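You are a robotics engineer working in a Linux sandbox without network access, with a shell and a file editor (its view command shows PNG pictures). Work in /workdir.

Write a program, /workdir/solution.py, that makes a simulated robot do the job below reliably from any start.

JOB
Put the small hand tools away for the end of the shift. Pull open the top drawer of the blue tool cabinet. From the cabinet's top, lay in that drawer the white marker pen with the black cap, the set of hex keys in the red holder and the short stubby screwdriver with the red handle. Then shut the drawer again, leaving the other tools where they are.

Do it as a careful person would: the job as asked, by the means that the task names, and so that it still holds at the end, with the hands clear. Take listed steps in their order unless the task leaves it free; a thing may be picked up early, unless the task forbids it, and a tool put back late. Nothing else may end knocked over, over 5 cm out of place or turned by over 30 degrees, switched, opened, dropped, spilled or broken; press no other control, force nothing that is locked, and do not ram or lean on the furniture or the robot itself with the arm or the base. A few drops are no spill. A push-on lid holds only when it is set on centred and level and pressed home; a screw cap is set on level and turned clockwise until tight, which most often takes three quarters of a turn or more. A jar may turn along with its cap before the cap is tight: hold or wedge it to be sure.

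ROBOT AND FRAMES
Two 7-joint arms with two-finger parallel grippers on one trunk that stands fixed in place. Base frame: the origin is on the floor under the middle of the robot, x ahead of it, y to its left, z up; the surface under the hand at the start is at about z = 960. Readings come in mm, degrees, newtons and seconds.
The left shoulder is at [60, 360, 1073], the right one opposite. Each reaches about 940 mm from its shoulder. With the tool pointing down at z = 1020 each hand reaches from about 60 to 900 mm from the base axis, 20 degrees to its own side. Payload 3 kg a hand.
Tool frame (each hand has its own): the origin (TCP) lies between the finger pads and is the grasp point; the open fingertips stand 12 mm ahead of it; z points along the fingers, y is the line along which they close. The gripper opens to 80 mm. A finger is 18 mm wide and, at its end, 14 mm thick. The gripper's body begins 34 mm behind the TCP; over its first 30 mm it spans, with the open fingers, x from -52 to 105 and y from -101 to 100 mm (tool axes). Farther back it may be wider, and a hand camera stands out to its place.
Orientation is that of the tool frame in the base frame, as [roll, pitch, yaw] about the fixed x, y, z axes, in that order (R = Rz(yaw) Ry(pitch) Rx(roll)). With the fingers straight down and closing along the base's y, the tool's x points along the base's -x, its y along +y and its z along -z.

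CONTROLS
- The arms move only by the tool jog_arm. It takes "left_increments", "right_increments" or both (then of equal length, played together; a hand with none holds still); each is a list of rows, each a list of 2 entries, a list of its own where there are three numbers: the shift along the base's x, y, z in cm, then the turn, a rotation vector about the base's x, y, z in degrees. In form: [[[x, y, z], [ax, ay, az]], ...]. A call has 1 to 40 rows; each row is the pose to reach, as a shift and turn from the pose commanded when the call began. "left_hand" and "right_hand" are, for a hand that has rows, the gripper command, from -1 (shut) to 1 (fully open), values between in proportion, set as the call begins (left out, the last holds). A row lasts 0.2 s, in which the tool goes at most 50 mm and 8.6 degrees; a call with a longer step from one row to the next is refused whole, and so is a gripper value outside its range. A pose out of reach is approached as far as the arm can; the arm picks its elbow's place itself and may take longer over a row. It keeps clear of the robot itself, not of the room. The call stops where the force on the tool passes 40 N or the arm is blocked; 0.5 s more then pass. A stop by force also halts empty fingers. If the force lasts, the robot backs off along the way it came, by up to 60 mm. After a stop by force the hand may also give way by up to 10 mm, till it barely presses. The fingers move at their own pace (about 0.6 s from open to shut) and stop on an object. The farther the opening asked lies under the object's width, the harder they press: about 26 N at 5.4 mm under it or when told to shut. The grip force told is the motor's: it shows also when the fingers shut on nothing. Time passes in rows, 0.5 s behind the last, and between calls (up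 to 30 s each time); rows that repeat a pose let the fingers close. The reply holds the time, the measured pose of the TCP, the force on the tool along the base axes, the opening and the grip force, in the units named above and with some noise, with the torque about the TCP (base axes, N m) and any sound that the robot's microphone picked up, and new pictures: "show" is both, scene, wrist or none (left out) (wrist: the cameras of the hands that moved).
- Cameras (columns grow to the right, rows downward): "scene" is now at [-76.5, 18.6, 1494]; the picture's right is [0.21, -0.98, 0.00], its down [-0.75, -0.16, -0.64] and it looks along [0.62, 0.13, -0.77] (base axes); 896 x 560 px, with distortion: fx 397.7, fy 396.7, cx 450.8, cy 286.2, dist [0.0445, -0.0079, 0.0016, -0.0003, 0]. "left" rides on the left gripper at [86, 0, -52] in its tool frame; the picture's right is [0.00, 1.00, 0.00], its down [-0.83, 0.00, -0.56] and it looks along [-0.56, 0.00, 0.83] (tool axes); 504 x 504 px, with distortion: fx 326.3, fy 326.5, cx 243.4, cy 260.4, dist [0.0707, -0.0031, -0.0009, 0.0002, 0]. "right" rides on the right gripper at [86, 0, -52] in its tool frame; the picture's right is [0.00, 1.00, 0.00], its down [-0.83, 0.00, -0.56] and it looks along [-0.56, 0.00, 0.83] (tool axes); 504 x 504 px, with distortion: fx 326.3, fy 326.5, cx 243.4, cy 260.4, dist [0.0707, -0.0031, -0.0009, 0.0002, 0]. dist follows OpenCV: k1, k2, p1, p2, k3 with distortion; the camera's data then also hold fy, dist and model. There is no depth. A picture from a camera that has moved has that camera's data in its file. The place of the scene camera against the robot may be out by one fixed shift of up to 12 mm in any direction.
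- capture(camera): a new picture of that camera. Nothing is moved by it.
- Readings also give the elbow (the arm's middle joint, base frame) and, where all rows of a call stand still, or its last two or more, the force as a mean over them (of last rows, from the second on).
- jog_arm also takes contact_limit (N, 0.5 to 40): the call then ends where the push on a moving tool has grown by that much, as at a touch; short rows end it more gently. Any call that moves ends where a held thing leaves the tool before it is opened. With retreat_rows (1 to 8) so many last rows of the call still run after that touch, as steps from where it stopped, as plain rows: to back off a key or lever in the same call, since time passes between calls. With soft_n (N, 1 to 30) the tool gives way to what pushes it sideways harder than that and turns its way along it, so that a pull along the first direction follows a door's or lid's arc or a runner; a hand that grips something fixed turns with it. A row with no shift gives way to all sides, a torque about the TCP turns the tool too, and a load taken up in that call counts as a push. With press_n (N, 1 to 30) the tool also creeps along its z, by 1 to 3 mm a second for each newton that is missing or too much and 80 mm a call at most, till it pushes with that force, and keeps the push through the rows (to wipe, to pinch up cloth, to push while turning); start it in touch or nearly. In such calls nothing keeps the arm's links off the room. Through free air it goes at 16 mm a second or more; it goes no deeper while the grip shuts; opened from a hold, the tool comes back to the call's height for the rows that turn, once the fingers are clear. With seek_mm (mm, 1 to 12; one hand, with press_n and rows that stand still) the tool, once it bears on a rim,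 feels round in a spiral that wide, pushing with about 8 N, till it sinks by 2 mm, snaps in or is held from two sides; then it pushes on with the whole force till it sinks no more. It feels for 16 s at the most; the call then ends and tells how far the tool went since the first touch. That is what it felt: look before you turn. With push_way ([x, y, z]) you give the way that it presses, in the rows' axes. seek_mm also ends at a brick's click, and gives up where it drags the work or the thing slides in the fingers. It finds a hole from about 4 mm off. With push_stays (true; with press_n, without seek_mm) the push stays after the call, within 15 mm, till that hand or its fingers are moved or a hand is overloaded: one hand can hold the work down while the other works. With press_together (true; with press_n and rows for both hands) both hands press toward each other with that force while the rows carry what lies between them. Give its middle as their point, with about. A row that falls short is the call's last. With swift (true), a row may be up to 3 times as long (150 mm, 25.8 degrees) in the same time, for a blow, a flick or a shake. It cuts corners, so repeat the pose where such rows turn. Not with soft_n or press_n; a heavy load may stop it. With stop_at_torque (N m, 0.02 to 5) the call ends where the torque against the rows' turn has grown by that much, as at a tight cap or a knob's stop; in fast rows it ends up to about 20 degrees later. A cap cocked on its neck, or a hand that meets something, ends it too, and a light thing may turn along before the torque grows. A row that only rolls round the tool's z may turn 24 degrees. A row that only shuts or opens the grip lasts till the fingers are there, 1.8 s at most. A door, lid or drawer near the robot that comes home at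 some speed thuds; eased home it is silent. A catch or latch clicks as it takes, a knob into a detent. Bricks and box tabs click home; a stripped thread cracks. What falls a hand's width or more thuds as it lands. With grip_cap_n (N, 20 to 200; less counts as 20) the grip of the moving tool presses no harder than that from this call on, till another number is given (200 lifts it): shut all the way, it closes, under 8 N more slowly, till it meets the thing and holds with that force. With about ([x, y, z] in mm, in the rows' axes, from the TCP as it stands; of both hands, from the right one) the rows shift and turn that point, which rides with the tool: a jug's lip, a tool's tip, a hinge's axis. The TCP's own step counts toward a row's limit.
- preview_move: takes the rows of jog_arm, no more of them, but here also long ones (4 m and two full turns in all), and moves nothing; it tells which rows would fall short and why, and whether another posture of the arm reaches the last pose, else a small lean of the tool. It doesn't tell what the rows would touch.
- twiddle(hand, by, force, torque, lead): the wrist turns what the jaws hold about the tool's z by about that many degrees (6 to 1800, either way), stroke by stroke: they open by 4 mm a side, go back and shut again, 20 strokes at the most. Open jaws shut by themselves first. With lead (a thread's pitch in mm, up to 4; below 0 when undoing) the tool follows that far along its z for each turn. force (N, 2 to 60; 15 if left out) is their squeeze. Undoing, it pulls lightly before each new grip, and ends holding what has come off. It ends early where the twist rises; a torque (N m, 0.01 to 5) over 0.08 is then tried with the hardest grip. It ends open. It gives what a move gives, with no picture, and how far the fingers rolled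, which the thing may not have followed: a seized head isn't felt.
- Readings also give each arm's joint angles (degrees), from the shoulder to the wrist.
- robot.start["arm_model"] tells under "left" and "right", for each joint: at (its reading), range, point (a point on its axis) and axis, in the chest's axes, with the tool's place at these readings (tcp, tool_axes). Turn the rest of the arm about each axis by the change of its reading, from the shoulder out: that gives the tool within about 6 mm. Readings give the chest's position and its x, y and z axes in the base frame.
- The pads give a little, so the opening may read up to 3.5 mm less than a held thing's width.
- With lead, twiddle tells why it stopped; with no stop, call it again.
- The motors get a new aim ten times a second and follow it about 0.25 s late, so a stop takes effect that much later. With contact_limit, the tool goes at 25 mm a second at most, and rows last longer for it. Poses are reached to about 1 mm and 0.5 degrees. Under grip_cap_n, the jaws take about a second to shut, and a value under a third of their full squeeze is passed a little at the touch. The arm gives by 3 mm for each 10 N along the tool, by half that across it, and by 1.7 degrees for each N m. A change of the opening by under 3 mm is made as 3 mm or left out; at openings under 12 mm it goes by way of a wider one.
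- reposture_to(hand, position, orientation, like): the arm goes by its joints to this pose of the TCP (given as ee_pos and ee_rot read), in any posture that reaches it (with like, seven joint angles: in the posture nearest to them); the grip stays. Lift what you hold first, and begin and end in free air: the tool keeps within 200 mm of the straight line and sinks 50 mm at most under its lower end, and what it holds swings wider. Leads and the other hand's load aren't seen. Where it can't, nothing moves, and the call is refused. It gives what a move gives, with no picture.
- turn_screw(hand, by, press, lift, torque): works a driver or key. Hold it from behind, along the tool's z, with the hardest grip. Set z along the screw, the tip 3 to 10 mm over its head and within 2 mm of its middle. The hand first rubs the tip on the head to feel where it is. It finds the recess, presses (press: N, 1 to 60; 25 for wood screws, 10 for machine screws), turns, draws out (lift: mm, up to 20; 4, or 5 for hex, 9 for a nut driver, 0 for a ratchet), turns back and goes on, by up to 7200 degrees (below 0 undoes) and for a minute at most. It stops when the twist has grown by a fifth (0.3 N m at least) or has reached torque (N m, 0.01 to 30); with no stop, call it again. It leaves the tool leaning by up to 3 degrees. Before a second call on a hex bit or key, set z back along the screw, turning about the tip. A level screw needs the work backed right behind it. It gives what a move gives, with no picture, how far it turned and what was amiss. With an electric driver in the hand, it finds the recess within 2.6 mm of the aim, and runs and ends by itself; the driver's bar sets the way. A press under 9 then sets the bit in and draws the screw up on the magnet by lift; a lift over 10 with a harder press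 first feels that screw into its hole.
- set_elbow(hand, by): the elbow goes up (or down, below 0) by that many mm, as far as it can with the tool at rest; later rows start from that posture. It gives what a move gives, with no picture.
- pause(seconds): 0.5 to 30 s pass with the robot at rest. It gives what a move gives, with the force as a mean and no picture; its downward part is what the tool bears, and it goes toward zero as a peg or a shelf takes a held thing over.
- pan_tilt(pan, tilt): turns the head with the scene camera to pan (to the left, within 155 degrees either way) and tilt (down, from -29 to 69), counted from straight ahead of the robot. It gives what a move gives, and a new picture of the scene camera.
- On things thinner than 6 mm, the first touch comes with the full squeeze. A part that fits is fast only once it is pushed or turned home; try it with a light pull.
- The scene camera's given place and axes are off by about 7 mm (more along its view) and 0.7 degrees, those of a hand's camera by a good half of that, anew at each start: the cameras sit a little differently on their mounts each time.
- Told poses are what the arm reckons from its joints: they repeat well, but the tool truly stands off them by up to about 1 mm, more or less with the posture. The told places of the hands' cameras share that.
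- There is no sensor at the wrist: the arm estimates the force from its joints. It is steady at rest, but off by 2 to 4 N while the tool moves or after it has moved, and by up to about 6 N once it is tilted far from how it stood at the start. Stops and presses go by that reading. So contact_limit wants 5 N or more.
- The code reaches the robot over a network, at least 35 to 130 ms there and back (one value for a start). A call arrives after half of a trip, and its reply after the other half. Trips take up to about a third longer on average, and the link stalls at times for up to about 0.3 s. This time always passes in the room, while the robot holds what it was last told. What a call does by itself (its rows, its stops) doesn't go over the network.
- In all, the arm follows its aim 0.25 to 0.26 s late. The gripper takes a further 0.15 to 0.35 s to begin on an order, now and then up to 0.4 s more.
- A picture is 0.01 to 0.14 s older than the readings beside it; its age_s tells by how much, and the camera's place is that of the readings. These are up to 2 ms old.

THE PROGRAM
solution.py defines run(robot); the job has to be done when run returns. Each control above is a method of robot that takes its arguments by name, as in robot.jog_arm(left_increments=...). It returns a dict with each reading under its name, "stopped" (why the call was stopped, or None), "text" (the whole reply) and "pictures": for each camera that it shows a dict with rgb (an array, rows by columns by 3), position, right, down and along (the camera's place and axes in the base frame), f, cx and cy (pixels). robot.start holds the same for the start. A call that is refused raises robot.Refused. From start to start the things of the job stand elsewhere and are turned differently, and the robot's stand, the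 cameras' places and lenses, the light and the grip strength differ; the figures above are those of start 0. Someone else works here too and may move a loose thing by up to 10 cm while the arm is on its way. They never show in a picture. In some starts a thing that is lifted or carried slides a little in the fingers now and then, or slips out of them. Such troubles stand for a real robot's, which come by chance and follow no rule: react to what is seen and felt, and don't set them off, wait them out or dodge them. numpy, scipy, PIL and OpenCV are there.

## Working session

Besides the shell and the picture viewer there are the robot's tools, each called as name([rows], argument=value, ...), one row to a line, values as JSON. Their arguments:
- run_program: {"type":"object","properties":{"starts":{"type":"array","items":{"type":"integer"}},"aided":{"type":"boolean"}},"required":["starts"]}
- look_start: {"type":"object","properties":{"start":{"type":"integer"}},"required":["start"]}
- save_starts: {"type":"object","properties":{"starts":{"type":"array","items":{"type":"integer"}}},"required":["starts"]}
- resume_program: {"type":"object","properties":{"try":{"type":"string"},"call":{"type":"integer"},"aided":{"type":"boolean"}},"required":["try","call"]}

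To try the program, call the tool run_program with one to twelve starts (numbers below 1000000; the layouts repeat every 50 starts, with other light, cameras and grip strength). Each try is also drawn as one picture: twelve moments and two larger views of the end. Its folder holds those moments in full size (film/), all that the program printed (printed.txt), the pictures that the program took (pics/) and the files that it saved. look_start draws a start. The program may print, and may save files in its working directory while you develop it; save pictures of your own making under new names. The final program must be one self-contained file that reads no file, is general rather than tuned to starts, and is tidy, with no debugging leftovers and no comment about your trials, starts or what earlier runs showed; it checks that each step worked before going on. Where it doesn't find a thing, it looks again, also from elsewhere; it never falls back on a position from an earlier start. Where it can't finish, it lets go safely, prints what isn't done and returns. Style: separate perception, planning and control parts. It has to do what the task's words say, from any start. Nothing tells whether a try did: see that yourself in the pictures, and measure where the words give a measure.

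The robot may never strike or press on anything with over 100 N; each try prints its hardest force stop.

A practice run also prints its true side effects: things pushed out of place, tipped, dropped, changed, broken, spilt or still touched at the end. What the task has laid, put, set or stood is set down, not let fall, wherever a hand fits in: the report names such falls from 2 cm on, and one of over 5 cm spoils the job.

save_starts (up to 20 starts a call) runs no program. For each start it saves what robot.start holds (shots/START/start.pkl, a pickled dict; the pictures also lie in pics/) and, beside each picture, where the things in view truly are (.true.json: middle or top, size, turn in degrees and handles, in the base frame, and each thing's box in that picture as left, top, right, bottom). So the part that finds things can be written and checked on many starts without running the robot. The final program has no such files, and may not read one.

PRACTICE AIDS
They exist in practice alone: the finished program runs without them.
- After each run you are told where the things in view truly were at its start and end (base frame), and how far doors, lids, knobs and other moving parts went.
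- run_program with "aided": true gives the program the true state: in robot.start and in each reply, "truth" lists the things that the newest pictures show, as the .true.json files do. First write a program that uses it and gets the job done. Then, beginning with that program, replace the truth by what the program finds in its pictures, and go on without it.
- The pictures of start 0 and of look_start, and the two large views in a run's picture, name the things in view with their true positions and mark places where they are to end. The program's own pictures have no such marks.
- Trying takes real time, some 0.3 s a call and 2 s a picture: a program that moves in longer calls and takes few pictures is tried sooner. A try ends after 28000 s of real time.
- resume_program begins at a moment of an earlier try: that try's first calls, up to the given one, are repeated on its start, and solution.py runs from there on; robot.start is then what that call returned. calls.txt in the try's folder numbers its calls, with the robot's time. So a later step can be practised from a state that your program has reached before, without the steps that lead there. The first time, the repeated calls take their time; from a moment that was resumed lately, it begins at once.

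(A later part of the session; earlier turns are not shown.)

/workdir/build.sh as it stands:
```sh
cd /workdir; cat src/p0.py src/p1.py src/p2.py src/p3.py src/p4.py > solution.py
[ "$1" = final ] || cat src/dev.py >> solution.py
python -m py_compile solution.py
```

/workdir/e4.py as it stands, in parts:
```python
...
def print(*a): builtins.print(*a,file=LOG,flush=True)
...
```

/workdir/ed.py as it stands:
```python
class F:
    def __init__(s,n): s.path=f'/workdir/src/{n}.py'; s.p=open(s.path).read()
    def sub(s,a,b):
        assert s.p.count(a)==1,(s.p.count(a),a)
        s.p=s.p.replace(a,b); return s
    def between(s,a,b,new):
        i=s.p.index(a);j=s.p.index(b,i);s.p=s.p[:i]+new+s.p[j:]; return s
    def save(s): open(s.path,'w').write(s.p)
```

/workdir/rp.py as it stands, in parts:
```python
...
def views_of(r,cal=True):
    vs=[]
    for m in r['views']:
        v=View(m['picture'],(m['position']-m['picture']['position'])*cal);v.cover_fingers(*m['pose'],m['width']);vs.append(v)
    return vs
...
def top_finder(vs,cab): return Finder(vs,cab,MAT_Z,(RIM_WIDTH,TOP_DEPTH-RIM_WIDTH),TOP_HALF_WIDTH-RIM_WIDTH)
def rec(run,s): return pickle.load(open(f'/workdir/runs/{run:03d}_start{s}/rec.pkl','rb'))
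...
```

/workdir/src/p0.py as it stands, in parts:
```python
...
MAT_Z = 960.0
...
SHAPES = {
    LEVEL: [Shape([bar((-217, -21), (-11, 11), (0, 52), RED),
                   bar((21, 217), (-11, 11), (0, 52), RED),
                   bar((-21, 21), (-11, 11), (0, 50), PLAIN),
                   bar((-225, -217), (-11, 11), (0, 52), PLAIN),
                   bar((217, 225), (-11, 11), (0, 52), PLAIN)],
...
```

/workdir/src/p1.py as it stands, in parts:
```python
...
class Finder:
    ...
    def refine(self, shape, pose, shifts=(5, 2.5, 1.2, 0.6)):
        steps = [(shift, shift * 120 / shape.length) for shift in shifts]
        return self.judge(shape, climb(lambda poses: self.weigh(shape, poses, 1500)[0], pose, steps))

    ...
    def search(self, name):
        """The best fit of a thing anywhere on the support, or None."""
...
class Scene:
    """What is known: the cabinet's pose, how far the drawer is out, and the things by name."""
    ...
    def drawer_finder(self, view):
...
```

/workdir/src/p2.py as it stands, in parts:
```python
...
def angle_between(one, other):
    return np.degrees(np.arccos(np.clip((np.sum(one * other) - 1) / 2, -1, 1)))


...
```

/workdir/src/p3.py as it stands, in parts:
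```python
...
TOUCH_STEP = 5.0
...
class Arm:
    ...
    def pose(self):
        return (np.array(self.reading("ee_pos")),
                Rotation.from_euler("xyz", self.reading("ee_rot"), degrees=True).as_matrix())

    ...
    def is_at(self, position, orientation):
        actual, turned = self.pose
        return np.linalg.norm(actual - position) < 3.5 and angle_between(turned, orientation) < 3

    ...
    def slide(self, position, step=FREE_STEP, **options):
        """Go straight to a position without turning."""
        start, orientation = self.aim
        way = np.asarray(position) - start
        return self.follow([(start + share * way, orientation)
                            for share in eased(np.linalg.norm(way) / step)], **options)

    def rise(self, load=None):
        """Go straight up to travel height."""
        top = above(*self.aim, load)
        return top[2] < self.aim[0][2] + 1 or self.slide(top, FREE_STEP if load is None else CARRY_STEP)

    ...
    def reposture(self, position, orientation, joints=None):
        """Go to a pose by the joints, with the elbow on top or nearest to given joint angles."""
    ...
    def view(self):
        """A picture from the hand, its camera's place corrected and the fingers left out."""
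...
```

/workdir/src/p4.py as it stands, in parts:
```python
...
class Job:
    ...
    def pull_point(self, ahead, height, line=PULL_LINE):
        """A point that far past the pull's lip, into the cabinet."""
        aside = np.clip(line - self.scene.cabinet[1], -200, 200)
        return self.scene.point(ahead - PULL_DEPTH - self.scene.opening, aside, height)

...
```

```bash
cd /workdir && for s in 14 27; do grep -B7 -A5 "left the tool" runs/021_start$s/log.txt | tail -13 | cut -c1-330; echo; done; cat sh1.py; python sh1.py 21/29/7 21/29/10
```

```text
  #100 t227.3 l n4 [834.2, 13.8, 982.0] [174, 21, 118] F[0, -1, 1] w35.5 q[21, 54, 3, 55, 7, 51, -42]   
  #101 t228.7 l n4 [834.2, 13.8, 982.0] [174, 21, 118] F[0, -1, 1] w35.5 q[21, 54, 3, 55, 7, 51, -42]   
  #102 t230.7 l n7 [834.2, 13.9, 989.6] [174, 21, 118] F[1, 0, -4] w35.5 q[21, 54, 3, 54, 7, 52, -42]   
  #103 t232.4 l n6 [834.0, 14.0, 1055.8] [174, 21, 118] F[0, -1, 0] w35.5 q[21, 53, 3, 46, 6, 61, -41]   
LAY_DOWN
  #104 t237.1 l n17 [515.3, -45.4, 1063.6] [180, 14, 179] F[1, -1, 0] w35.5 q[48, 6, -5, 115, -12, 49, 50]   
  #105 t239.7 l n10 [351.4, -44.7, 1063.0] [-180, 14, 179] F[2, 0, -1] w35.5 q[58, -11, -1, 135, -16, 50, 66]   
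  #106 t243.0 l n14 [350.8, -44.7, 934.6] [-180, 14, 179] F[1, 1, 2] w15.6 q[56, 1, 0, 142, -23, 31, 74]  STOP stopped in row 14 (left hand): the held thing left the tool; the commanded pose is now the measured one 
LOWER 60.7
  #107 t244.8 l n6 [350.9, -44.4, 1046.3] [-180, 14, 179] F[1, -1, -1] w0.0 q[56, -10, 1, 136, -16, 47, 67]   
  #108 t247.0 l n8 [236.4, 57.4, 1169.8] [180, 0, 180] F[1, 0, 0] w79.8 q[61, -38, -1, 140, -1, 79, 60]   
  #109 capture left
SEE18 update drawer 247 hex  e[-2, 1, 0] m0.83 | stub e[-3, 2, 1] m0.71 | mark e[-2, -1, 0] m0.86 0.2s cab [440.8, 56.8, -0.4]

  #70 t172.3 r n4 [817.3, 19.7, 981.6] [-173, 28, -97] F[0, -2, 0] w34.2 q[38, 58, -30, 53, 53, 60, -78]   
  #71 t174.2 r n7 [817.1, 20.0, 990.0] [-173, 28, -97] F[0, -3, -1] w34.2 q[38, 58, -30, 53, 53, 60, -78]   
  #72 t176.0 r n6 [817.3, 19.8, 1055.5] [-173, 28, -97] F[1, -3, 0] w34.2 q[36, 56, -30, 46, 50, 67, -73]   
LAY_DOWN
  #73 t181.1 r n18 [515.7, 136.4, 1078.8] [-180, 7, 180] F[0, -1, -2] w33.9 q[98, 34, -63, 91, 28, 68, 32]   
  #74 t183.6 r n10 [355.7, 137.2, 1078.3] [-180, 7, 180] F[1, -1, -2] w33.9 q[139, 20, -84, 114, 16, 61, 49]   
  #75 t187.4 r n16 [355.5, 137.4, 932.1] [-180, 7, 180] F[-1, 0, 0] w33.9 q[121, 30, -63, 122, 30, 44, 42]   
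  #76 t188.8 r n13 [355.8, 137.4, 914.4] [-180, 7, 180] F[-1, -1, 1] w21.3 q[119, 32, -60, 122, 31, 42, 41] cl8 STOP stopped in row 5 (right hand): the held thing left the tool; the commanded pose is now the measured one 
LOWER 42.2
  #77 t190.9 r n7 [355.9, 136.9, 1045.9] [-180, 7, 180] F[0, -1, 0] w0.0 q[134, 20, -78, 117, 17, 56, 49]   
  #78 t193.1 r n8 [355.9, 137.5, 1160.1] [-180, 7, 180] F[0, -2, 1] w0.0 q[144, 16, -91, 105, 11, 71, 51]   
  #79 t196.5 r n0 [356.3, 138.0, 1160.4] [-180, 7, 180] F[0, -1, 0] w0.0 q[73, 1, -12, 105, -6, 71, 64]   
STRAIGHTEN [73, 1, -12, 105, -6, 71, 64]

exec(open('rp.py').read())
ims=[]
for a in sys.argv[1:]:
    run,s,i=map(int,a.split('/'));r=rec(run,s)[i];v=views_of(r)[-1]
    im=(255*(v.rgb[...,::-1]/255)**(1/1.4)).astype(np.uint8).copy()
    ims.append(label(cv2.resize(im,(420,420)),f"{a} {r['kind']}"))
sheet(ims,3)
```

View /workdir/v/a.png

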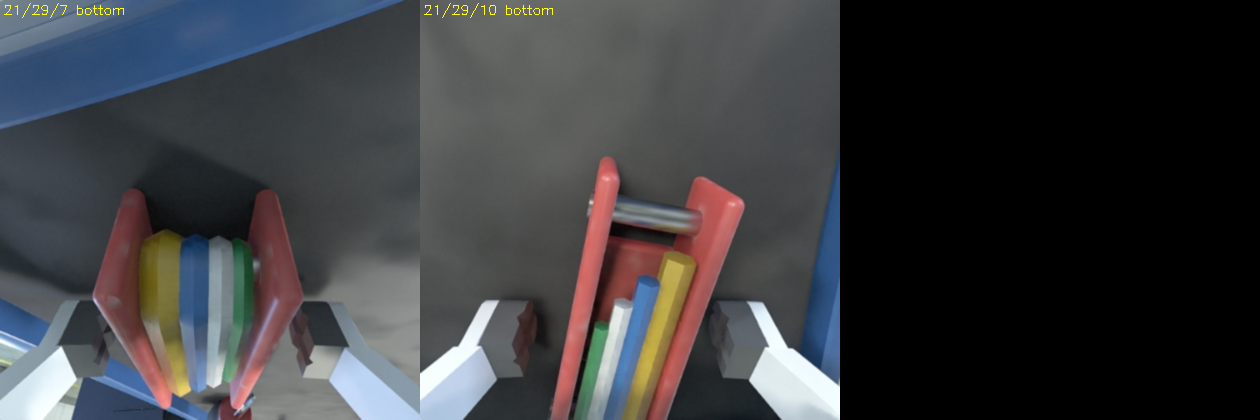

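```bash
cd /workdir && for r in 020 021; do for f in runs/${r}_*/log.txt; do python - "$f" <<'EOF'
import sys,re
L=open(sys.argv[1]).read().split('\n');name=None;t0=None;out=[]
for l in L:
    if l.startswith('PUT_AWAY'): name=l.split()[1][:4]
    m=re.match(r'\s+#\d+ t([\d.]+)',l)
    if m: t=float(m.group(1))
    if l.startswith('BOT'): t0=t
    if 'left the tool' in l: out.append(f"{name} +{t-t0:.1f}s z{re.search(r'\[[^\]]*\]',l).group(0)}")
if out: print(sys.argv[1].split('/')[1],out)
EOF
done; done
```

```text
020_start20 ['hex +6.7s z[688.3, -181.0, 1052.4]', 'hex +18.0s z[395.4, 87.9, 995.6]', 'hex +7.5s z[408.7, 114.9, 1039.8]', 'hex +40.4s z[407.2, 109.3, 940.5]', 'hex +72.8s z[408.0, 109.5, 964.7]', 'stub +19.2s z[332.4, -82.1, 1052.2]', 'stub +6.9s z[316.2, -13.9, 974.0]']
020_start4 ['hex +7.4s z[638.3, -194.9, 1053.0]', 'stub +7.1s z[801.7, -208.5, 1051.7]']
020_start7 ['mark +17.5s z[378.7, 150.4, 947.7]']
020_start8 ['mark +12.6s z[297.7, 48.9, 1049.1]', 'mark +6.5s z[283.5, 50.0, 932.7]', 'hex +16.5s z[299.3, 133.3, 946.5]', 'hex +9.7s z[359.0, 136.3, 1051.8]']
021_start14 ['hex +9.6s z[644.4, -140.7, 1052.9]', 'stub +17.8s z[350.8, -44.7, 934.6]']
021_start27 ['stub +19.9s z[355.8, 137.4, 914.4]']
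```

```bash
cd /workdir && python - <<'EOF'
from ed import F
F('p0').sub("self.samples[:, 3:6] @ towards > 0]","self.samples[:, 3:6] @ towards >= 0]").save()
F('p1').sub("""        return (votes * seen) @ pixels, (seen & coloured) @ pixels, seen[:, coloured].mean(axis=1)
""","""        shown = seen & coloured
        return (votes * seen) @ pixels, shown @ pixels, shown.sum(axis=1) / max(coloured.sum(), 1)
""").save()
F('p3').sub("""            self.rise(load)
            if self.aim[0][2] <""","""            self.rise(load)
            self.aim = self.pose  # in free air the hand stands where it was told to
            if self.aim[0][2] <""").sub('''    def is_at(self, position, orientation):
        actual, turned = self.pose
        return np.linalg.norm(actual - position) < 3.5 and angle_between(turned, orientation) < 3

    def follow(self, poses, opening=None, **options):
        """Go through poses, one to a row. True if the hand got to the last one."""
''','''    def is_at(self, position, orientation, give=3.5):
        actual, turned = self.pose
        return np.linalg.norm(actual - position) < give and angle_between(turned, orientation) < 3

    def follow(self, poses, opening=None, give=3.5, **options):
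        """Go through poses, one to a row. True if the hand got to the last one, but for its give."""
''').sub("not self.is_at(*part[-1]):","not self.is_at(*part[-1], give):").save()
F('p4').sub("""                arm.slide(start + 20 * outward, TOUCH_STEP)
                arm.slide(start + (wanted - self.scene.opening) * outward, 16)
""","""                arm.slide(start + 20 * outward, TOUCH_STEP, give=10)
                arm.slide(start + (wanted - self.scene.opening) * outward, 16, give=10)
""").sub("""            if not (arm.slide(self.pull_point(-22, 1140))
                    and arm.reposture(self.pull_point(80, 1150), down)):
""","""            arm.slide(self.pull_point(-22, 1140))
            if arm.pose[0][2] < 1100 or not arm.reposture(self.pull_point(80, 1150), down):
""").sub("""        view = arm.view()
        finder = self.scene.drawer_finder(view) if thing.in_drawer else self.scene.top_finder(view)
""","""        view = arm.view()
        if view.position[2] < thing.support + 60:  # from so low the tool is seen only end on
            return True
        finder = self.scene.drawer_finder(view) if thing.in_drawer else self.scene.top_finder(view)
""").save()
EOF
python - <<'EOF'
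exec(open('/workdir/rp.py').read())
import itertools
for d in sorted(glob.glob('/workdir/runs/02*_start*')):
    run=int(d.split('/')[-1][:3]);s=int(d.split('start')[1])
    o=[]
    for i,r in enumerate(rec(run,s)):
        if r['kind']!='bottom': continue
        v=views_of(r)[0];n=r['name'];k,pose,sup,m=r['before'][n]
        sc=Scene(r['cabinet'],r['opening']);f=sc.top_finder(v) if sup==MAT_Z else sc.drawer_finder(v)
        fit=f.refine(SHAPES[n][k],pose,(1.2,.6))
        e=np.linalg.norm(pose[:2]-r['truth'][n]['centre'][:2])
        o.append(f"{n[:3]} h{v.position[2]-sup:.0f} m{fit.match:.2f}"+(f" E{e:.0f}" if e>6 else ''))
    print(run,s,' | '.join(o))
EOF
```

```text
20 12 mar h102 m-0.29 E95 | mar h92 m0.68 | hex h96 m0.75 | stu h102 m0.65
20 17 mar h92 m0.78 | mar h88 m0.79 E6 | hex h70 m0.26 E7 | stu h30 m0.45 E11 | stu h38 m0.87
20 20 mar h87 m0.64 | hex h66 m0.25 E12 | hex h99 m0.56 | hex h60 m0.50 | hex h86 m0.44 | stu h119 m0.74 | stu h110 m0.56 | stu h105 m0.55 | stu h111 m0.52
20 4 mar h87 m0.70 | hex h99 m0.57 | hex h90 m0.57 | stu h90 m0.71 | stu h92 m0.76
20 5 mar h82 m0.66 | hex h85 m0.76 | stu h84 m0.94
20 6 mar h84 m0.64 | hex h88 m0.73 | stu h21 m0.47
20 7 hex h95 m0.62 | stu h87 m0.74 | mar h84 m0.66 | mar h75 m0.61 | mar h83 m0.42
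20 8 mar h93 m0.72 | mar h91 m0.52 | mar h101 m0.48 | hex h96 m0.73 | hex h95 m0.38 | hex h117 m0.94 | stu h53 m0.94
21 10 mar h83 m0.60
21 14 mar h84 m-0.88 E98 | mar h85 m0.59 | hex h88 m0.54 | hex h67 m0.22 | stu h47 m0.91
21 21 mar h73 m0.60 | hex h77 m0.60 | stu h100 m0.97
21 27 mar h82 m0.61 | hex h85 m0.58 | stu h24 m0.81
21 29 mar h47 m0.46 | hex h48 m0.06 | hex h88 m0.79 | stu h108 m0.92
21 32 mar h91 m0.57 | hex h96 m0.71 | stu h109 m0.97
21 33 mar h79 m0.72 | hex h64 m0.39 | stu h23 m0.78
21 34 
```

```bash
cd /workdir && sh build.sh && echo ok
```

```text
ok
```

run_program(starts=[34,10,9,11,13,15,16,18], aided=true)

```text
start 34: the program ran to its end; ended at 257 s after 107 calls; force stops 0; side effects: none; picture: runs/022_start34/film.png
truly, at the start (base frame, mm): top tool cabinet drawer middle [571.0, 150.0, 872.0], slid to 0.0 (shut 0.0, open 375.0); marker pen middle [590.0, -163.0, 969.0], turned 5.0 degrees; hex key set middle [759.0, -119.0, 974.0], turned 119.0 degrees; stubby screwdriver middle [852.0, -88.0, 976.0], turned -119.0 degrees; hex key middle [509.0, 448.0, 962.0], turned 7.0 degrees; wire brush middle [488.0, 226.0, 980.0], turned -83.0 degrees; spirit level middle [688.0, 216.0, 986.0], turned -83.0 degrees; flat screwdriver middle [797.0, 260.0, 975.0], turned -95.0 degrees
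truly, at the end (base frame, mm): top tool cabinet drawer middle [571.0, 150.0, 872.0], slid to -0.0 (shut 0.0, open 375.0); marker pen middle [579.0, 147.0, 861.0], turned 1.0 degrees; hex key set middle [548.0, 46.0, 866.0], turned 0.0 degrees; stubby screwdriver middle [595.0, 259.0, 868.0], turned -179.0 degrees; hex key middle [509.0, 448.0, 962.0], turned 7.0 degrees
truly, parts that move: top tool cabinet drawer slides from 0 (shut) to 375 (open) mm: 0 at the start, 0 to 248.7 on the way, -0 at the end; second tool cabinet drawer slides from 0 (shut) to 375 (open) mm: 0 at the start, 0 to 0 on the way, 0 at the end; third tool cabinet drawer slides from 0 (shut) to 375 (open) mm: 0 at the start, 0 to 0 on the way, 0 at the end; fourth tool cabinet drawer slides from 0 (shut) to 375 (open) mm: 0 at the start, 0 to 0 on the way, 0 at the end
The three tools are in the shut drawer.

start 10: the program ran to its end; ended at 269 s after 117 calls; force stops 0; side effects: none; picture: runs/022_start10/film.png
truly, at the start (base frame, mm): top tool cabinet drawer middle [571.0, 50.0, 872.0], slid to 0.0 (shut 0.0, open 375.0); marker pen middle [585.0, -215.0, 969.0], turned 27.0 degrees; hex key set middle [844.0, -26.0, 974.0], turned 119.0 degrees; stubby screwdriver middle [805.0, -158.0, 976.0], turned -105.0 degrees; spirit level middle [639.0, 149.0, 986.0], turned -83.0 degrees; flat screwdriver middle [749.0, 193.0, 975.0], turned -95.0 degrees; hex key middle [509.0, 348.0, 962.0], turned 7.0 degrees; wire brush middle [488.0, 126.0, 980.0], turned -83.0 degrees
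truly, at the end (base frame, mm): top tool cabinet drawer middle [571.0, 50.0, 872.0], slid to -0.0 (shut 0.0, open 375.0); marker pen middle [578.0, 50.0, 861.0], turned 0.0 degrees; hex key set middle [613.0, -50.0, 866.0], turned -180.0 degrees; stubby screwdriver middle [581.0, 157.0, 869.0], turned 180.0 degrees; hex key middle [509.0, 348.0, 962.0], turned 7.0 degrees
truly, parts that move: top tool cabinet drawer slides from 0 (shut) to 375 (open) mm: 0 at the start, 0 to 247.6 on the way, -0 at the end; second tool cabinet drawer slides from 0 (shut) to 375 (open) mm: 0 at the start, 0 to 0 on the way, 0 at the end; third tool cabinet drawer slides from 0 (shut) to 375 (open) mm: 0 at the start, 0 to 0 on the way, 0 at the end; fourth tool cabinet drawer slides from 0 (shut) to 375 (open) mm: 0 at the start, 0 to 0 on the way, 0 at the end
The three tools are in the shut drawer.

start 9: the program ran to its end; ended at 244 s after 97 calls; force stops 0; side effects: none; picture: runs/022_start9/film.png
truly, at the start (base frame, mm): top tool cabinet drawer middle [571.0, 100.0, 872.0], slid to 0.0 (shut 0.0, open 375.0); marker pen middle [526.0, -78.0, 969.0], turned -96.0 degrees; hex key set middle [763.0, 84.0, 974.0], turned 161.0 degrees; stubby screwdriver middle [830.0, -136.0, 976.0], turned -128.0 degrees; wire brush middle [488.0, 176.0, 980.0], turned -82.0 degrees; hex key middle [509.0, 398.0, 962.0], turned 7.0 degrees; spirit level middle [642.0, 199.0, 986.0], turned -83.0 degrees; flat screwdriver middle [751.0, 243.0, 975.0], turned -95.0 degrees
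truly, at the end (base frame, mm): top tool cabinet drawer middle [571.0, 100.0, 872.0], slid to -0.0 (shut 0.0, open 375.0); marker pen middle [571.0, 104.0, 861.0], turned 180.0 degrees; hex key set middle [558.0, 0.0, 866.0], turned 0.0 degrees; stubby screwdriver middle [587.0, 206.0, 869.0], turned -179.0 degrees; hex key middle [509.0, 398.0, 962.0], turned 7.0 degrees
truly, parts that move: top tool cabinet drawer slides from 0 (shut) to 375 (open) mm: 0 at the start, 0 to 249.1 on the way, -0 at the end; second tool cabinet drawer slides from 0 (shut) to 375 (open) mm: 0 at the start, 0 to 0 on the way, 0 at the end; third tool cabinet drawer slides from 0 (shut) to 375 (open) mm: 0 at the start, 0 to 0 on the way, 0 at the end; fourth tool cabinet drawer slides from 0 (shut) to 375 (open) mm: 0 at the start, 0 to 0 on the way, 0 at the end
The three tools are in the shut drawer.

start 11: the program ran to its end; ended at 233 s after 92 calls; force stops 0; side effects: none; picture: runs/022_start11/film.png
truly, at the start (base frame, mm): top tool cabinet drawer middle [521.0, 50.0, 872.0], slid to 0.0 (shut 0.0, open 375.0); marker pen middle [475.0, -177.0, 969.0], turned 34.0 degrees; hex key set middle [691.0, -154.0, 974.0], turned -166.0 degrees; stubby screwdriver middle [697.0, -6.0, 976.0], turned 51.0 degrees; spirit level middle [579.0, 149.0, 986.0], turned -83.0 degrees; wire brush middle [438.0, 126.0, 980.0], turned -83.0 degrees; hex key middle [459.0, 348.0, 962.0], turned 7.0 degrees; flat screwdriver middle [689.0, 193.0, 975.0], turned -95.0 degrees
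truly, at the end (base frame, mm): top tool cabinet drawer middle [521.0, 50.0, 872.0], slid to -0.0 (shut 0.0, open 375.0); marker pen middle [499.0, 50.0, 861.0], turned 0.0 degrees; hex key set middle [493.0, 135.0, 866.0], turned 180.0 degrees; stubby screwdriver middle [495.0, -35.0, 869.0], turned 1.0 degrees; hex key middle [459.0, 348.0, 962.0], turned 7.0 degrees
truly, parts that move: top tool cabinet drawer slides from 0 (shut) to 375 (open) mm: 0 at the start, 0 to 195.4 on the way, -0 at the end; second tool cabinet drawer slides from 0 (shut) to 375 (open) mm: 0 at the start, 0 to 0 on the way, 0 at the end; third tool cabinet drawer slides from 0 (shut) to 375 (open) mm: 0 at the start, 0 to 0 on the way, 0 at the end; fourth tool cabinet drawer slides from 0 (shut) to 375 (open) mm: 0 at the start, 0 to 0 on the way, 0 at the end
The three tools are in the shut drawer.

start 13: the program ran to its end; ended at 260 s after 115 calls; force stops 0; side effects: none; picture: runs/022_start13/film.png
truly, at the start (base frame, mm): top tool cabinet drawer middle [521.0, 100.0, 872.0], slid to 0.0 (shut 0.0, open 375.0); marker pen middle [508.0, -100.0, 969.0], turned 158.0 degrees; hex key set middle [654.0, -163.0, 974.0], turned 122.0 degrees; stubby screwdriver middle [797.0, -110.0, 976.0], turned 31.0 degrees; spirit level middle [638.0, 167.0, 986.0], turned -83.0 degrees; flat screwdriver middle [747.0, 211.0, 975.0], turned -95.0 degrees; wire brush middle [438.0, 176.0, 980.0], turned -83.0 degrees; hex key middle [459.0, 398.0, 962.0], turned 7.0 degrees
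truly, at the end (base frame, mm): top tool cabinet drawer middle [521.0, 100.0, 872.0], slid to -0.0 (shut 0.0, open 375.0); marker pen middle [501.0, 102.0, 861.0], turned -180.0 degrees; hex key set middle [489.0, 15.0, 866.0], turned 179.0 degrees; stubby screwdriver middle [510.0, 201.0, 869.0], turned -1.0 degrees; hex key middle [459.0, 398.0, 962.0], turned 7.0 degrees
truly, parts that move: top tool cabinet drawer slides from 0 (shut) to 375 (open) mm: 0 at the start, 0 to 198.5 on the way, -0 at the end; second tool cabinet drawer slides from 0 (shut) to 375 (open) mm: 0 at the start, 0 to 0 on the way, 0 at the end; third tool cabinet drawer slides from 0 (shut) to 375 (open) mm: 0 at the start, 0 to 0 on the way, 0 at the end; fourth tool cabinet drawer slides from 0 (shut) to 375 (open) mm: 0 at the start, 0 to 0 on the way, 0 at the end
The three tools are in the shut drawer.

start 15: the program ran to its end; ended at 247 s after 99 calls; force stops 0; side effects: none; picture: runs/022_start15/film.png
truly, at the start (base frame, mm): top tool cabinet drawer middle [571.0, 50.0, 872.0], slid to 0.0 (shut 0.0, open 375.0); marker pen middle [550.0, -22.0, 969.0], turned -95.0 degrees; hex key set middle [745.0, -92.0, 974.0], turned -1.0 degrees; stubby screwdriver middle [770.0, 14.0, 976.0], turned 2.0 degrees; wire brush middle [488.0, 126.0, 980.0], turned -83.0 degrees; spirit level middle [629.0, 149.0, 986.0], turned -83.0 degrees; hex key middle [509.0, 348.0, 962.0], turned 7.0 degrees; flat screwdriver middle [738.0, 193.0, 975.0], turned -95.0 degrees; second tool cabinet drawer middle [571.0, 50.0, 779.0], slid to 0.0 (shut 0.0, open 375.0)
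truly, at the end (base frame, mm): top tool cabinet drawer middle [571.0, 50.0, 872.0], slid to -0.0 (shut 0.0, open 375.0); marker pen middle [604.0, 54.0, 861.0], turned 180.0 degrees; hex key set middle [592.0, -47.0, 866.0], turned 180.0 degrees; stubby screwdriver middle [575.0, 157.0, 869.0], turned 179.0 degrees; hex key middle [509.0, 348.0, 962.0], turned 7.0 degrees
truly, parts that move: top tool cabinet drawer slides from 0 (shut) to 375 (open) mm: 0 at the start, 0 to 250.1 on the way, -0 at the end; second tool cabinet drawer slides from 0 (shut) to 375 (open) mm: 0 at the start, 0 to 0 on the way, 0 at the end; third tool cabinet drawer slides from 0 (shut) to 375 (open) mm: 0 at the start, 0 to 0 on the way, 0 at the end; fourth tool cabinet drawer slides from 0 (shut) to 375 (open) mm: 0 at the start, 0 to 0 on the way, 0 at the end
The three tools are in the shut drawer.

start 16: the program ran to its end; ended at 236 s after 95 calls; force stops 0; side effects: none; picture: runs/022_start16/film.png
truly, at the start (base frame, mm): top tool cabinet drawer middle [621.0, 0.0, 872.0], slid to 0.0 (shut 0.0, open 375.0); marker pen middle [599.0, -205.0, 969.0], turned -81.0 degrees; hex key set middle [787.0, -232.0, 974.0], turned 94.0 degrees; stubby screwdriver middle [895.0, 73.0, 976.0], turned -4.0 degrees; wire brush middle [538.0, 76.0, 980.0], turned -83.0 degrees; hex key middle [559.0, 298.0, 962.0], turned 7.0 degrees; spirit level middle [673.0, 99.0, 986.0], turned -83.0 degrees; flat screwdriver middle [782.0, 143.0, 975.0], turned -95.0 degrees
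truly, at the end (base frame, mm): top tool cabinet drawer middle [621.0, 0.0, 872.0], slid to -0.0 (shut 0.0, open 375.0); marker pen middle [621.0, 2.0, 861.0], turned 180.0 degrees; hex key set middle [640.0, -102.0, 866.0], turned 0.0 degrees; stubby screwdriver middle [597.0, 84.0, 869.0], turned -179.0 degrees; hex key middle [559.0, 298.0, 962.0], turned 7.0 degrees
truly, parts that move: top tool cabinet drawer slides from 0 (shut) to 375 (open) mm: 0 at the start, 0 to 249.6 on the way, -0 at the end; second tool cabinet drawer slides from 0 (shut) to 375 (open) mm: 0 at the start, 0 to 0 on the way, 0 at the end; third tool cabinet drawer slides from 0 (shut) to 375 (open) mm: 0 at the start, 0 to 0 on the way, 0 at the end; fourth tool cabinet drawer slides from 0 (shut) to 375 (open) mm: 0 at the start, 0 to 0 on the way, 0 at the end
The three tools are in the shut drawer.

start 18: the program ran to its end; ended at 236 s after 97 calls; force stops 0; side effects: none; picture: runs/022_start18/film.png
truly, at the start (base frame, mm): top tool cabinet drawer middle [521.0, 50.0, 872.0], slid to 0.0 (shut 0.0, open 375.0); marker pen middle [494.0, -198.0, 969.0], turned -34.0 degrees; hex key set middle [718.0, -180.0, 974.0], turned -165.0 degrees; stubby screwdriver middle [794.0, -5.0, 976.0], turned -14.0 degrees; spirit level middle [638.0, 121.0, 986.0], turned -83.0 degrees; wire brush middle [438.0, 126.0, 980.0], turned -82.0 degrees; flat screwdriver middle [747.0, 165.0, 975.0], turned -95.0 degrees; hex key middle [459.0, 348.0, 962.0], turned 7.0 degrees
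truly, at the end (base frame, mm): top tool cabinet drawer middle [521.0, 50.0, 872.0], slid to -0.0 (shut 0.0, open 375.0); marker pen middle [501.0, 53.0, 861.0], turned 0.0 degrees; hex key set middle [495.0, 137.0, 866.0], turned 179.0 degrees; stubby screwdriver middle [471.0, -17.0, 869.0], turned -178.0 degrees; hex key middle [459.0, 348.0, 962.0], turned 7.0 degrees
truly, parts that move: top tool cabinet drawer slides from 0 (shut) to 375 (open) mm: 0 at the start, 0 to 199.7 on the way, -0 at the end; second tool cabinet drawer slides from 0 (shut) to 375 (open) mm: 0 at the start, 0 to 0 on the way, 0 at the end; third tool cabinet drawer slides from 0 (shut) to 375 (open) mm: 0 at the start, 0 to 0 on the way, 0 at the end; fourth tool cabinet drawer slides from 0 (shut) to 375 (open) mm: 0 at the start, 0 to 0 on the way, 0 at the end
The three tools are in the shut drawer.
```

```bash
cd /workdir && python sm.py 22
```

```text
022_start10 
  MARK [r c1.1 p14] BOT3 m0.61 e[0,-1] low-0.1 
  HEX [l c6.4 p-28 r12 push[-31, -16, 0]] BOT6 m-0.27 e[3,-2] [l c4.7 p-28 r4] BOT9 m-0.29 e[2,0] low-1.1 
  STUB SHORT#77 str [r c3.0 p-21] BOT12 m0.53 e[0,1] SHORT#86 str SHORT#87 SHORT#88 str SHORT#89 SHORT#90 str SHORT#91 SHORT#92 str SHORT#93 SHORT#94 str SHORT#95 str low0.5 
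022_start11 SEE0:stub(-3,-7,3)m0.77 
  MARK [r c0.9 p14] BOT3 m0.65 e[-1,-1] low0.1 
  HEX [r c1.3 p14] BOT6 m0.66 e[0,-1] low0.1 
  STUB [l c2.0 p21] BOT9 m0.94 e[0,-1] low0.1 
022_start13 
  MARK [r c1.2 p14] BOT3 m0.61 e[-2,-1] low0.2 
  HEX [r c1.4 p14] BOT6 m0.74 e[0,0] SLIP[591.1,-111.5,1053.0] RESURVEY str [r c1.6 p21] BOT11 m0.84 e[0,0] low0.2 
  STUB [r c2.2 p0] BOT14 m0.92 e[-2,-2] low3.3 
022_start15 
  MARK [r c4.7 p-14 r-4] BOT3 m0.32 e[0,-2] low2.0 
  HEX [r c1.7 p14] BOT6 m0.61 e[-1,0] str low0.3 
  STUB [l c1.8 p14] BOT9 m0.96 e[0,0] low-0.1 
022_start16 
  MARK [r c1.3 p14] BOT3 m0.66 e[1,0] low0.1 
  HEX [r c1.6 p14] BOT6 m0.89 e[0,1] low0.2 
  STUB [l c2.7 p35] BOT9 m0.44 e[1,-1] low2.8 
022_start18 
  MARK [r c1.8 p7] BOT4 m0.57 e[0,3] low6.0 
  HEX [r c1.4 p14] BOT7 m0.65 e[0,0] low0.1 
  STUB [l c1.9 p14] BOT10 m0.86 e[0,-2] low-0.4 
022_start34 
  MARK [r c1.8 p14 push[-3, 35, 0]] BOT3 m0.60 e[0,0] [r c1.2 p14] BOT6 m0.55 e[0,0] low0.1 
  HEX [r c1.6 p14] BOT9 m0.86 e[-2,1] low0.4 
  STUB [r c6.0 p-28 r-6 gap19] BOT12 m0.49 e[0,0] low1.3 str 
022_start9 
  MARK [r c1.2 p14] BOT3 m0.75 e[2,-1] low1.8 
  HEX [l c1.9 p14] BOT6 m0.79 e[-1,1] low0.2 
  STUB str [r c3.2 p-28 gap10] BOT9 m0.48 e[0,2] low-0.2 
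```

run_program(starts=[19,22,23,24,25,26,28,30], aided=true)

```text
start 19: the program ran to its end; ended at 227 s after 93 calls; force stops 0; side effects: none; picture: runs/023_start19/film.png
truly, at the start (base frame, mm): top tool cabinet drawer middle [621.0, 0.0, 872.0], slid to 0.0 (shut 0.0, open 375.0); marker pen middle [625.0, -185.0, 969.0], turned 83.0 degrees; hex key set middle [732.0, -263.0, 974.0], turned -83.0 degrees; stubby screwdriver middle [696.0, -19.0, 976.0], turned 95.0 degrees; hex key middle [559.0, 298.0, 962.0], turned 7.0 degrees; wire brush middle [538.0, 76.0, 980.0], turned -82.0 degrees; spirit level middle [773.0, 99.0, 986.0], turned -83.0 degrees; flat screwdriver middle [882.0, 143.0, 975.0], turned -95.0 degrees
truly, at the end (base frame, mm): top tool cabinet drawer middle [621.0, 0.0, 872.0], slid to -0.0 (shut 0.0, open 375.0); marker pen middle [630.0, 0.0, 861.0], turned 0.0 degrees; hex key set middle [639.0, -101.0, 866.0], turned 180.0 degrees; stubby screwdriver middle [651.0, 88.0, 869.0], turned 0.0 degrees; hex key middle [559.0, 298.0, 962.0], turned 7.0 degrees
truly, parts that move: top tool cabinet drawer slides from 0 (shut) to 375 (open) mm: 0 at the start, 0 to 248.5 on the way, -0 at the end; second tool cabinet drawer slides from 0 (shut) to 375 (open) mm: 0 at the start, 0 to 0 on the way, 0 at the end; third tool cabinet drawer slides from 0 (shut) to 375 (open) mm: 0 at the start, 0 to 0 on the way, 0 at the end; fourth tool cabinet drawer slides from 0 (shut) to 375 (open) mm: 0 at the start, 0 to 0 on the way, 0 at the end
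The three tools are in the shut drawer.

start 22: the program ran to its end; ended at 260 s after 106 calls; force stops 0; side effects: none; picture: runs/023_start22/film.png
truly, at the start (base frame, mm): top tool cabinet drawer middle [571.0, 0.0, 872.0], slid to 0.0 (shut 0.0, open 375.0); marker pen middle [489.0, -199.0, 969.0], turned -71.0 degrees; hex key set middle [617.0, -281.0, 974.0], turned 132.0 degrees; stubby screwdriver middle [778.0, -121.0, 976.0], turned -177.0 degrees; wire brush middle [488.0, 76.0, 980.0], turned -83.0 degrees; spirit level middle [643.0, 99.0, 986.0], turned -83.0 degrees; flat screwdriver middle [752.0, 143.0, 975.0], turned -95.0 degrees; hex key middle [509.0, 298.0, 962.0], turned 7.0 degrees; second tool cabinet drawer middle [571.0, 0.0, 779.0], slid to 0.0 (shut 0.0, open 375.0)
truly, at the end (base frame, mm): top tool cabinet drawer middle [571.0, 0.0, 872.0], slid to -0.0 (shut 0.0, open 375.0); marker pen middle [576.0, 2.0, 861.0], turned 0.0 degrees; hex key set middle [558.0, 104.0, 866.0], turned -180.0 degrees; stubby screwdriver middle [598.0, -84.0, 869.0], turned 0.0 degrees; hex key middle [509.0, 298.0, 962.0], turned 7.0 degrees
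truly, parts that move: top tool cabinet drawer slides from 0 (shut) to 375 (open) mm: 0 at the start, 0 to 245 on the way, -0 at the end; second tool cabinet drawer slides from 0 (shut) to 375 (open) mm: 0 at the start, 0 to 0 on the way, 0 at the end; third tool cabinet drawer slides from 0 (shut) to 375 (open) mm: 0 at the start, 0 to 0 on the way, 0 at the end; fourth tool cabinet drawer slides from 0 (shut) to 375 (open) mm: 0 at the start, 0 to 0 on the way, 0 at the end
The three tools are in the shut drawer.

start 23: the program ran to its end; ended at 331 s after 139 calls; force stops 0; side effects: none; picture: runs/023_start23/film.png
truly, at the start (base frame, mm): top tool cabinet drawer middle [571.0, 100.0, 872.0], slid to 0.0 (shut 0.0, open 375.0); marker pen middle [479.0, -116.0, 969.0], turned 78.0 degrees; hex key set middle [676.0, -135.0, 974.0], turned 9.0 degrees; stubby screwdriver middle [791.0, -92.0, 976.0], turned 2.0 degrees; spirit level middle [688.0, 164.0, 986.0], turned -83.0 degrees; flat screwdriver middle [797.0, 208.0, 975.0], turned -95.0 degrees; wire brush middle [488.0, 176.0, 980.0], turned -83.0 degrees; hex key middle [509.0, 398.0, 962.0], turned 7.0 degrees
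truly, at the end (base frame, mm): top tool cabinet drawer middle [571.0, 100.0, 872.0], slid to -0.0 (shut 0.0, open 375.0); marker pen middle [563.0, 97.0, 861.0], turned 0.0 degrees; hex key set middle [587.0, -2.0, 866.0], turned 0.0 degrees; stubby screwdriver middle [619.0, 156.0, 861.0], turned -30.0 degrees; hex key middle [509.0, 398.0, 962.0], turned 7.0 degrees
truly, parts that move: top tool cabinet drawer slides from 0 (shut) to 375 (open) mm: 0 at the start, 0 to 246.9 on the way, -0 at the end; second tool cabinet drawer slides from 0 (shut) to 375 (open) mm: 0 at the start, 0 to 0 on the way, 0 at the end; third tool cabinet drawer slides from 0 (shut) to 375 (open) mm: 0 at the start, 0 to 0 on the way, 0 at the end; fourth tool cabinet drawer slides from 0 (shut) to 375 (open) mm: 0 at the start, 0 to 0 on the way, 0 at the end
The three tools are in the shut drawer.

start 24: the program ran to its end; ended at 272 s after 108 calls; force stops 0; side effects: none; picture: runs/023_start24/film.png
truly, at the start (base frame, mm): top tool cabinet drawer middle [571.0, 0.0, 872.0], slid to 0.0 (shut 0.0, open 375.0); marker pen middle [575.0, -212.0, 969.0], turned -161.0 degrees; hex key set middle [726.0, -112.0, 974.0], turned 82.0 degrees; stubby screwdriver middle [832.0, -191.0, 976.0], turned -161.0 degrees; spirit level middle [645.0, 99.0, 986.0], turned -83.0 degrees; wire brush middle [488.0, 76.0, 980.0], turned -82.0 degrees; flat screwdriver middle [754.0, 143.0, 975.0], turned -95.0 degrees; hex key middle [509.0, 298.0, 962.0], turned 7.0 degrees
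truly, at the end (base frame, mm): top tool cabinet drawer middle [571.0, 0.0, 872.0], slid to -0.0 (shut 0.0, open 375.0); marker pen middle [575.0, 0.0, 861.0], turned -180.0 degrees; hex key set middle [580.0, 89.0, 866.0], turned 0.0 degrees; stubby screwdriver middle [596.0, -100.0, 869.0], turned 1.0 degrees; hex key middle [509.0, 298.0, 962.0], turned 7.0 degrees
truly, parts that move: top tool cabinet drawer slides from 0 (shut) to 375 (open) mm: 0 at the start, 0 to 248 on the way, -0 at the end; second tool cabinet drawer slides from 0 (shut) to 375 (open) mm: 0 at the start, 0 to 0 on the way, 0 at the end; third tool cabinet drawer slides from 0 (shut) to 375 (open) mm: 0 at the start, 0 to 0 on the way, 0 at the end; fourth tool cabinet drawer slides from 0 (shut) to 375 (open) mm: 0 at the start, 0 to 0 on the way, 0 at the end
The three tools are in the shut drawer.

start 25: the program ran to its end; ended at 259 s after 113 calls; force stops 0; side effects: none; picture: runs/023_start25/film.png
truly, at the start (base frame, mm): top tool cabinet drawer middle [521.0, 50.0, 872.0], slid to 0.0 (shut 0.0, open 375.0); marker pen middle [590.0, -184.0, 969.0], turned 126.0 degrees; hex key set middle [784.0, -173.0, 974.0], turned 56.0 degrees; stubby screwdriver middle [691.0, 18.0, 976.0], turned 66.0 degrees; spirit level middle [599.0, 149.0, 986.0], turned -83.0 degrees; wire brush middle [438.0, 126.0, 980.0], turned -83.0 degrees; hex key middle [459.0, 348.0, 962.0], turned 7.0 degrees; flat screwdriver middle [708.0, 193.0, 975.0], turned -95.0 degrees
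truly, at the end (base frame, mm): top tool cabinet drawer middle [521.0, 50.0, 872.0], slid to -0.0 (shut 0.0, open 375.0); marker pen middle [500.0, 84.0, 861.0], turned 180.0 degrees; hex key set middle [505.0, 2.0, 866.0], turned 0.0 degrees; stubby screwdriver middle [495.0, 172.0, 869.0], turned 0.0 degrees; hex key middle [459.0, 348.0, 962.0], turned 7.0 degrees
truly, parts that move: top tool cabinet drawer slides from 0 (shut) to 375 (open) mm: 0 at the start, 0 to 198.6 on the way, -0 at the end; second tool cabinet drawer slides from 0 (shut) to 375 (open) mm: 0 at the start, 0 to 0 on the way, 0 at the end; third tool cabinet drawer slides from 0 (shut) to 375 (open) mm: 0 at the start, 0 to 0 on the way, 0 at the end; fourth tool cabinet drawer slides from 0 (shut) to 375 (open) mm: 0 at the start, 0 to 0 on the way, 0 at the end
The three tools are in the shut drawer.

start 26: the program ran to its end; ended at 219 s after 92 calls; force stops 0; side effects: none; picture: runs/023_start26/film.png
truly, at the start (base frame, mm): top tool cabinet drawer middle [571.0, 100.0, 872.0], slid to 0.0 (shut 0.0, open 375.0); marker pen middle [628.0, -170.0, 969.0], turned 163.0 degrees; hex key set middle [770.0, -175.0, 974.0], turned -90.0 degrees; stubby screwdriver middle [848.0, -124.0, 976.0], turned 84.0 degrees; wire brush middle [488.0, 176.0, 980.0], turned -82.0 degrees; hex key middle [509.0, 398.0, 962.0], turned 7.0 degrees; spirit level middle [688.0, 164.0, 986.0], turned -83.0 degrees; flat screwdriver middle [797.0, 208.0, 975.0], turned -95.0 degrees
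truly, at the end (base frame, mm): top tool cabinet drawer middle [571.0, 100.0, 872.0], slid to -0.0 (shut 0.0, open 375.0); marker pen middle [572.0, 102.0, 861.0], turned 180.0 degrees; hex key set middle [561.0, -1.0, 866.0], turned 180.0 degrees; stubby screwdriver middle [539.0, 187.0, 869.0], turned 178.0 degrees; hex key middle [509.0, 398.0, 962.0], turned 7.0 degrees
truly, parts that move: top tool cabinet drawer slides from 0 (shut) to 375 (open) mm: 0 at the start, 0 to 247.8 on the way, -0 at the end; second tool cabinet drawer slides from 0 (shut) to 375 (open) mm: 0 at the start, 0 to 0 on the way, 0 at the end; third tool cabinet drawer slides from 0 (shut) to 375 (open) mm: 0 at the start, 0 to 0 on the way, 0 at the end; fourth tool cabinet drawer slides from 0 (shut) to 375 (open) mm: 0 at the start, 0 to 0 on the way, 0 at the end
The three tools are in the shut drawer.

start 28: the program ran to its end; ended at 226 s after 92 calls; force stops 0; side effects: none; picture: runs/023_start28/film.png
truly, at the start (base frame, mm): top tool cabinet drawer middle [521.0, 50.0, 872.0], slid to 0.0 (shut 0.0, open 375.0); marker pen middle [473.0, -167.0, 969.0], turned 120.0 degrees; hex key set middle [816.0, -74.0, 974.0], turned -86.0 degrees; stubby screwdriver middle [740.0, 4.0, 976.0], turned 109.0 degrees; spirit level middle [575.0, 149.0, 986.0], turned -83.0 degrees; hex key middle [459.0, 348.0, 962.0], turned 7.0 degrees; wire brush middle [438.0, 126.0, 980.0], turned -82.0 degrees; flat screwdriver middle [684.0, 193.0, 975.0], turned -95.0 degrees
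truly, at the end (base frame, mm): top tool cabinet drawer middle [521.0, 50.0, 872.0], slid to -0.0 (shut 0.0, open 375.0); marker pen middle [500.0, 55.0, 861.0], turned 179.0 degrees; hex key set middle [491.0, -15.0, 866.0], turned -1.0 degrees; stubby screwdriver middle [471.0, -86.0, 869.0], turned -179.0 degrees; hex key middle [459.0, 348.0, 962.0], turned 7.0 degrees
truly, parts that move: top tool cabinet drawer slides from 0 (shut) to 375 (open) mm: 0 at the start, 0 to 197.6 on the way, -0 at the end; second tool cabinet drawer slides from 0 (shut) to 375 (open) mm: 0 at the start, 0 to 0 on the way, 0 at the end; third tool cabinet drawer slides from 0 (shut) to 375 (open) mm: 0 at the start, 0 to 0 on the way, 0 at the end; fourth tool cabinet drawer slides from 0 (shut) to 375 (open) mm: 0 at the start, 0 to 0 on the way, 0 at the end
The three tools are in the shut drawer.

start 30: the program ran to its end; ended at 237 s after 94 calls; force stops 0; side effects: none; picture: runs/023_start30/film.png
truly, at the start (base frame, mm): top tool cabinet drawer middle [571.0, 0.0, 872.0], slid to 0.0 (shut 0.0, open 375.0); marker pen middle [574.0, -200.0, 969.0], turned 11.0 degrees; hex key set middle [777.0, -139.0, 974.0], turned -95.0 degrees; stubby screwdriver middle [841.0, -112.0, 976.0], turned -92.0 degrees; wire brush middle [488.0, 76.0, 980.0], turned -82.0 degrees; spirit level middle [688.0, 66.0, 986.0], turned -83.0 degrees; hex key middle [509.0, 298.0, 962.0], turned 7.0 degrees; flat screwdriver middle [797.0, 110.0, 975.0], turned -95.0 degrees
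truly, at the end (base frame, mm): top tool cabinet drawer middle [571.0, 0.0, 872.0], slid to -0.0 (shut 0.0, open 375.0); marker pen middle [577.0, -3.0, 861.0], turned 1.0 degrees; hex key set middle [578.0, 97.0, 866.0], turned 180.0 degrees; stubby screwdriver middle [561.0, -115.0, 868.0], turned 0.0 degrees; hex key middle [509.0, 298.0, 962.0], turned 7.0 degrees
truly, parts that move: top tool cabinet drawer slides from 0 (shut) to 375 (open) mm: 0 at the start, 0 to 248.8 on the way, -0 at the end; second tool cabinet drawer slides from 0 (shut) to 375 (open) mm: 0 at the start, 0 to 0 on the way, 0 at the end; third tool cabinet drawer slides from 0 (shut) to 375 (open) mm: 0 at the start, 0 to 0 on the way, 0 at the end; fourth tool cabinet drawer slides from 0 (shut) to 375 (open) mm: 0 at the start, 0 to 0 on the way, 0 at the end
The three tools are in the shut drawer.
```

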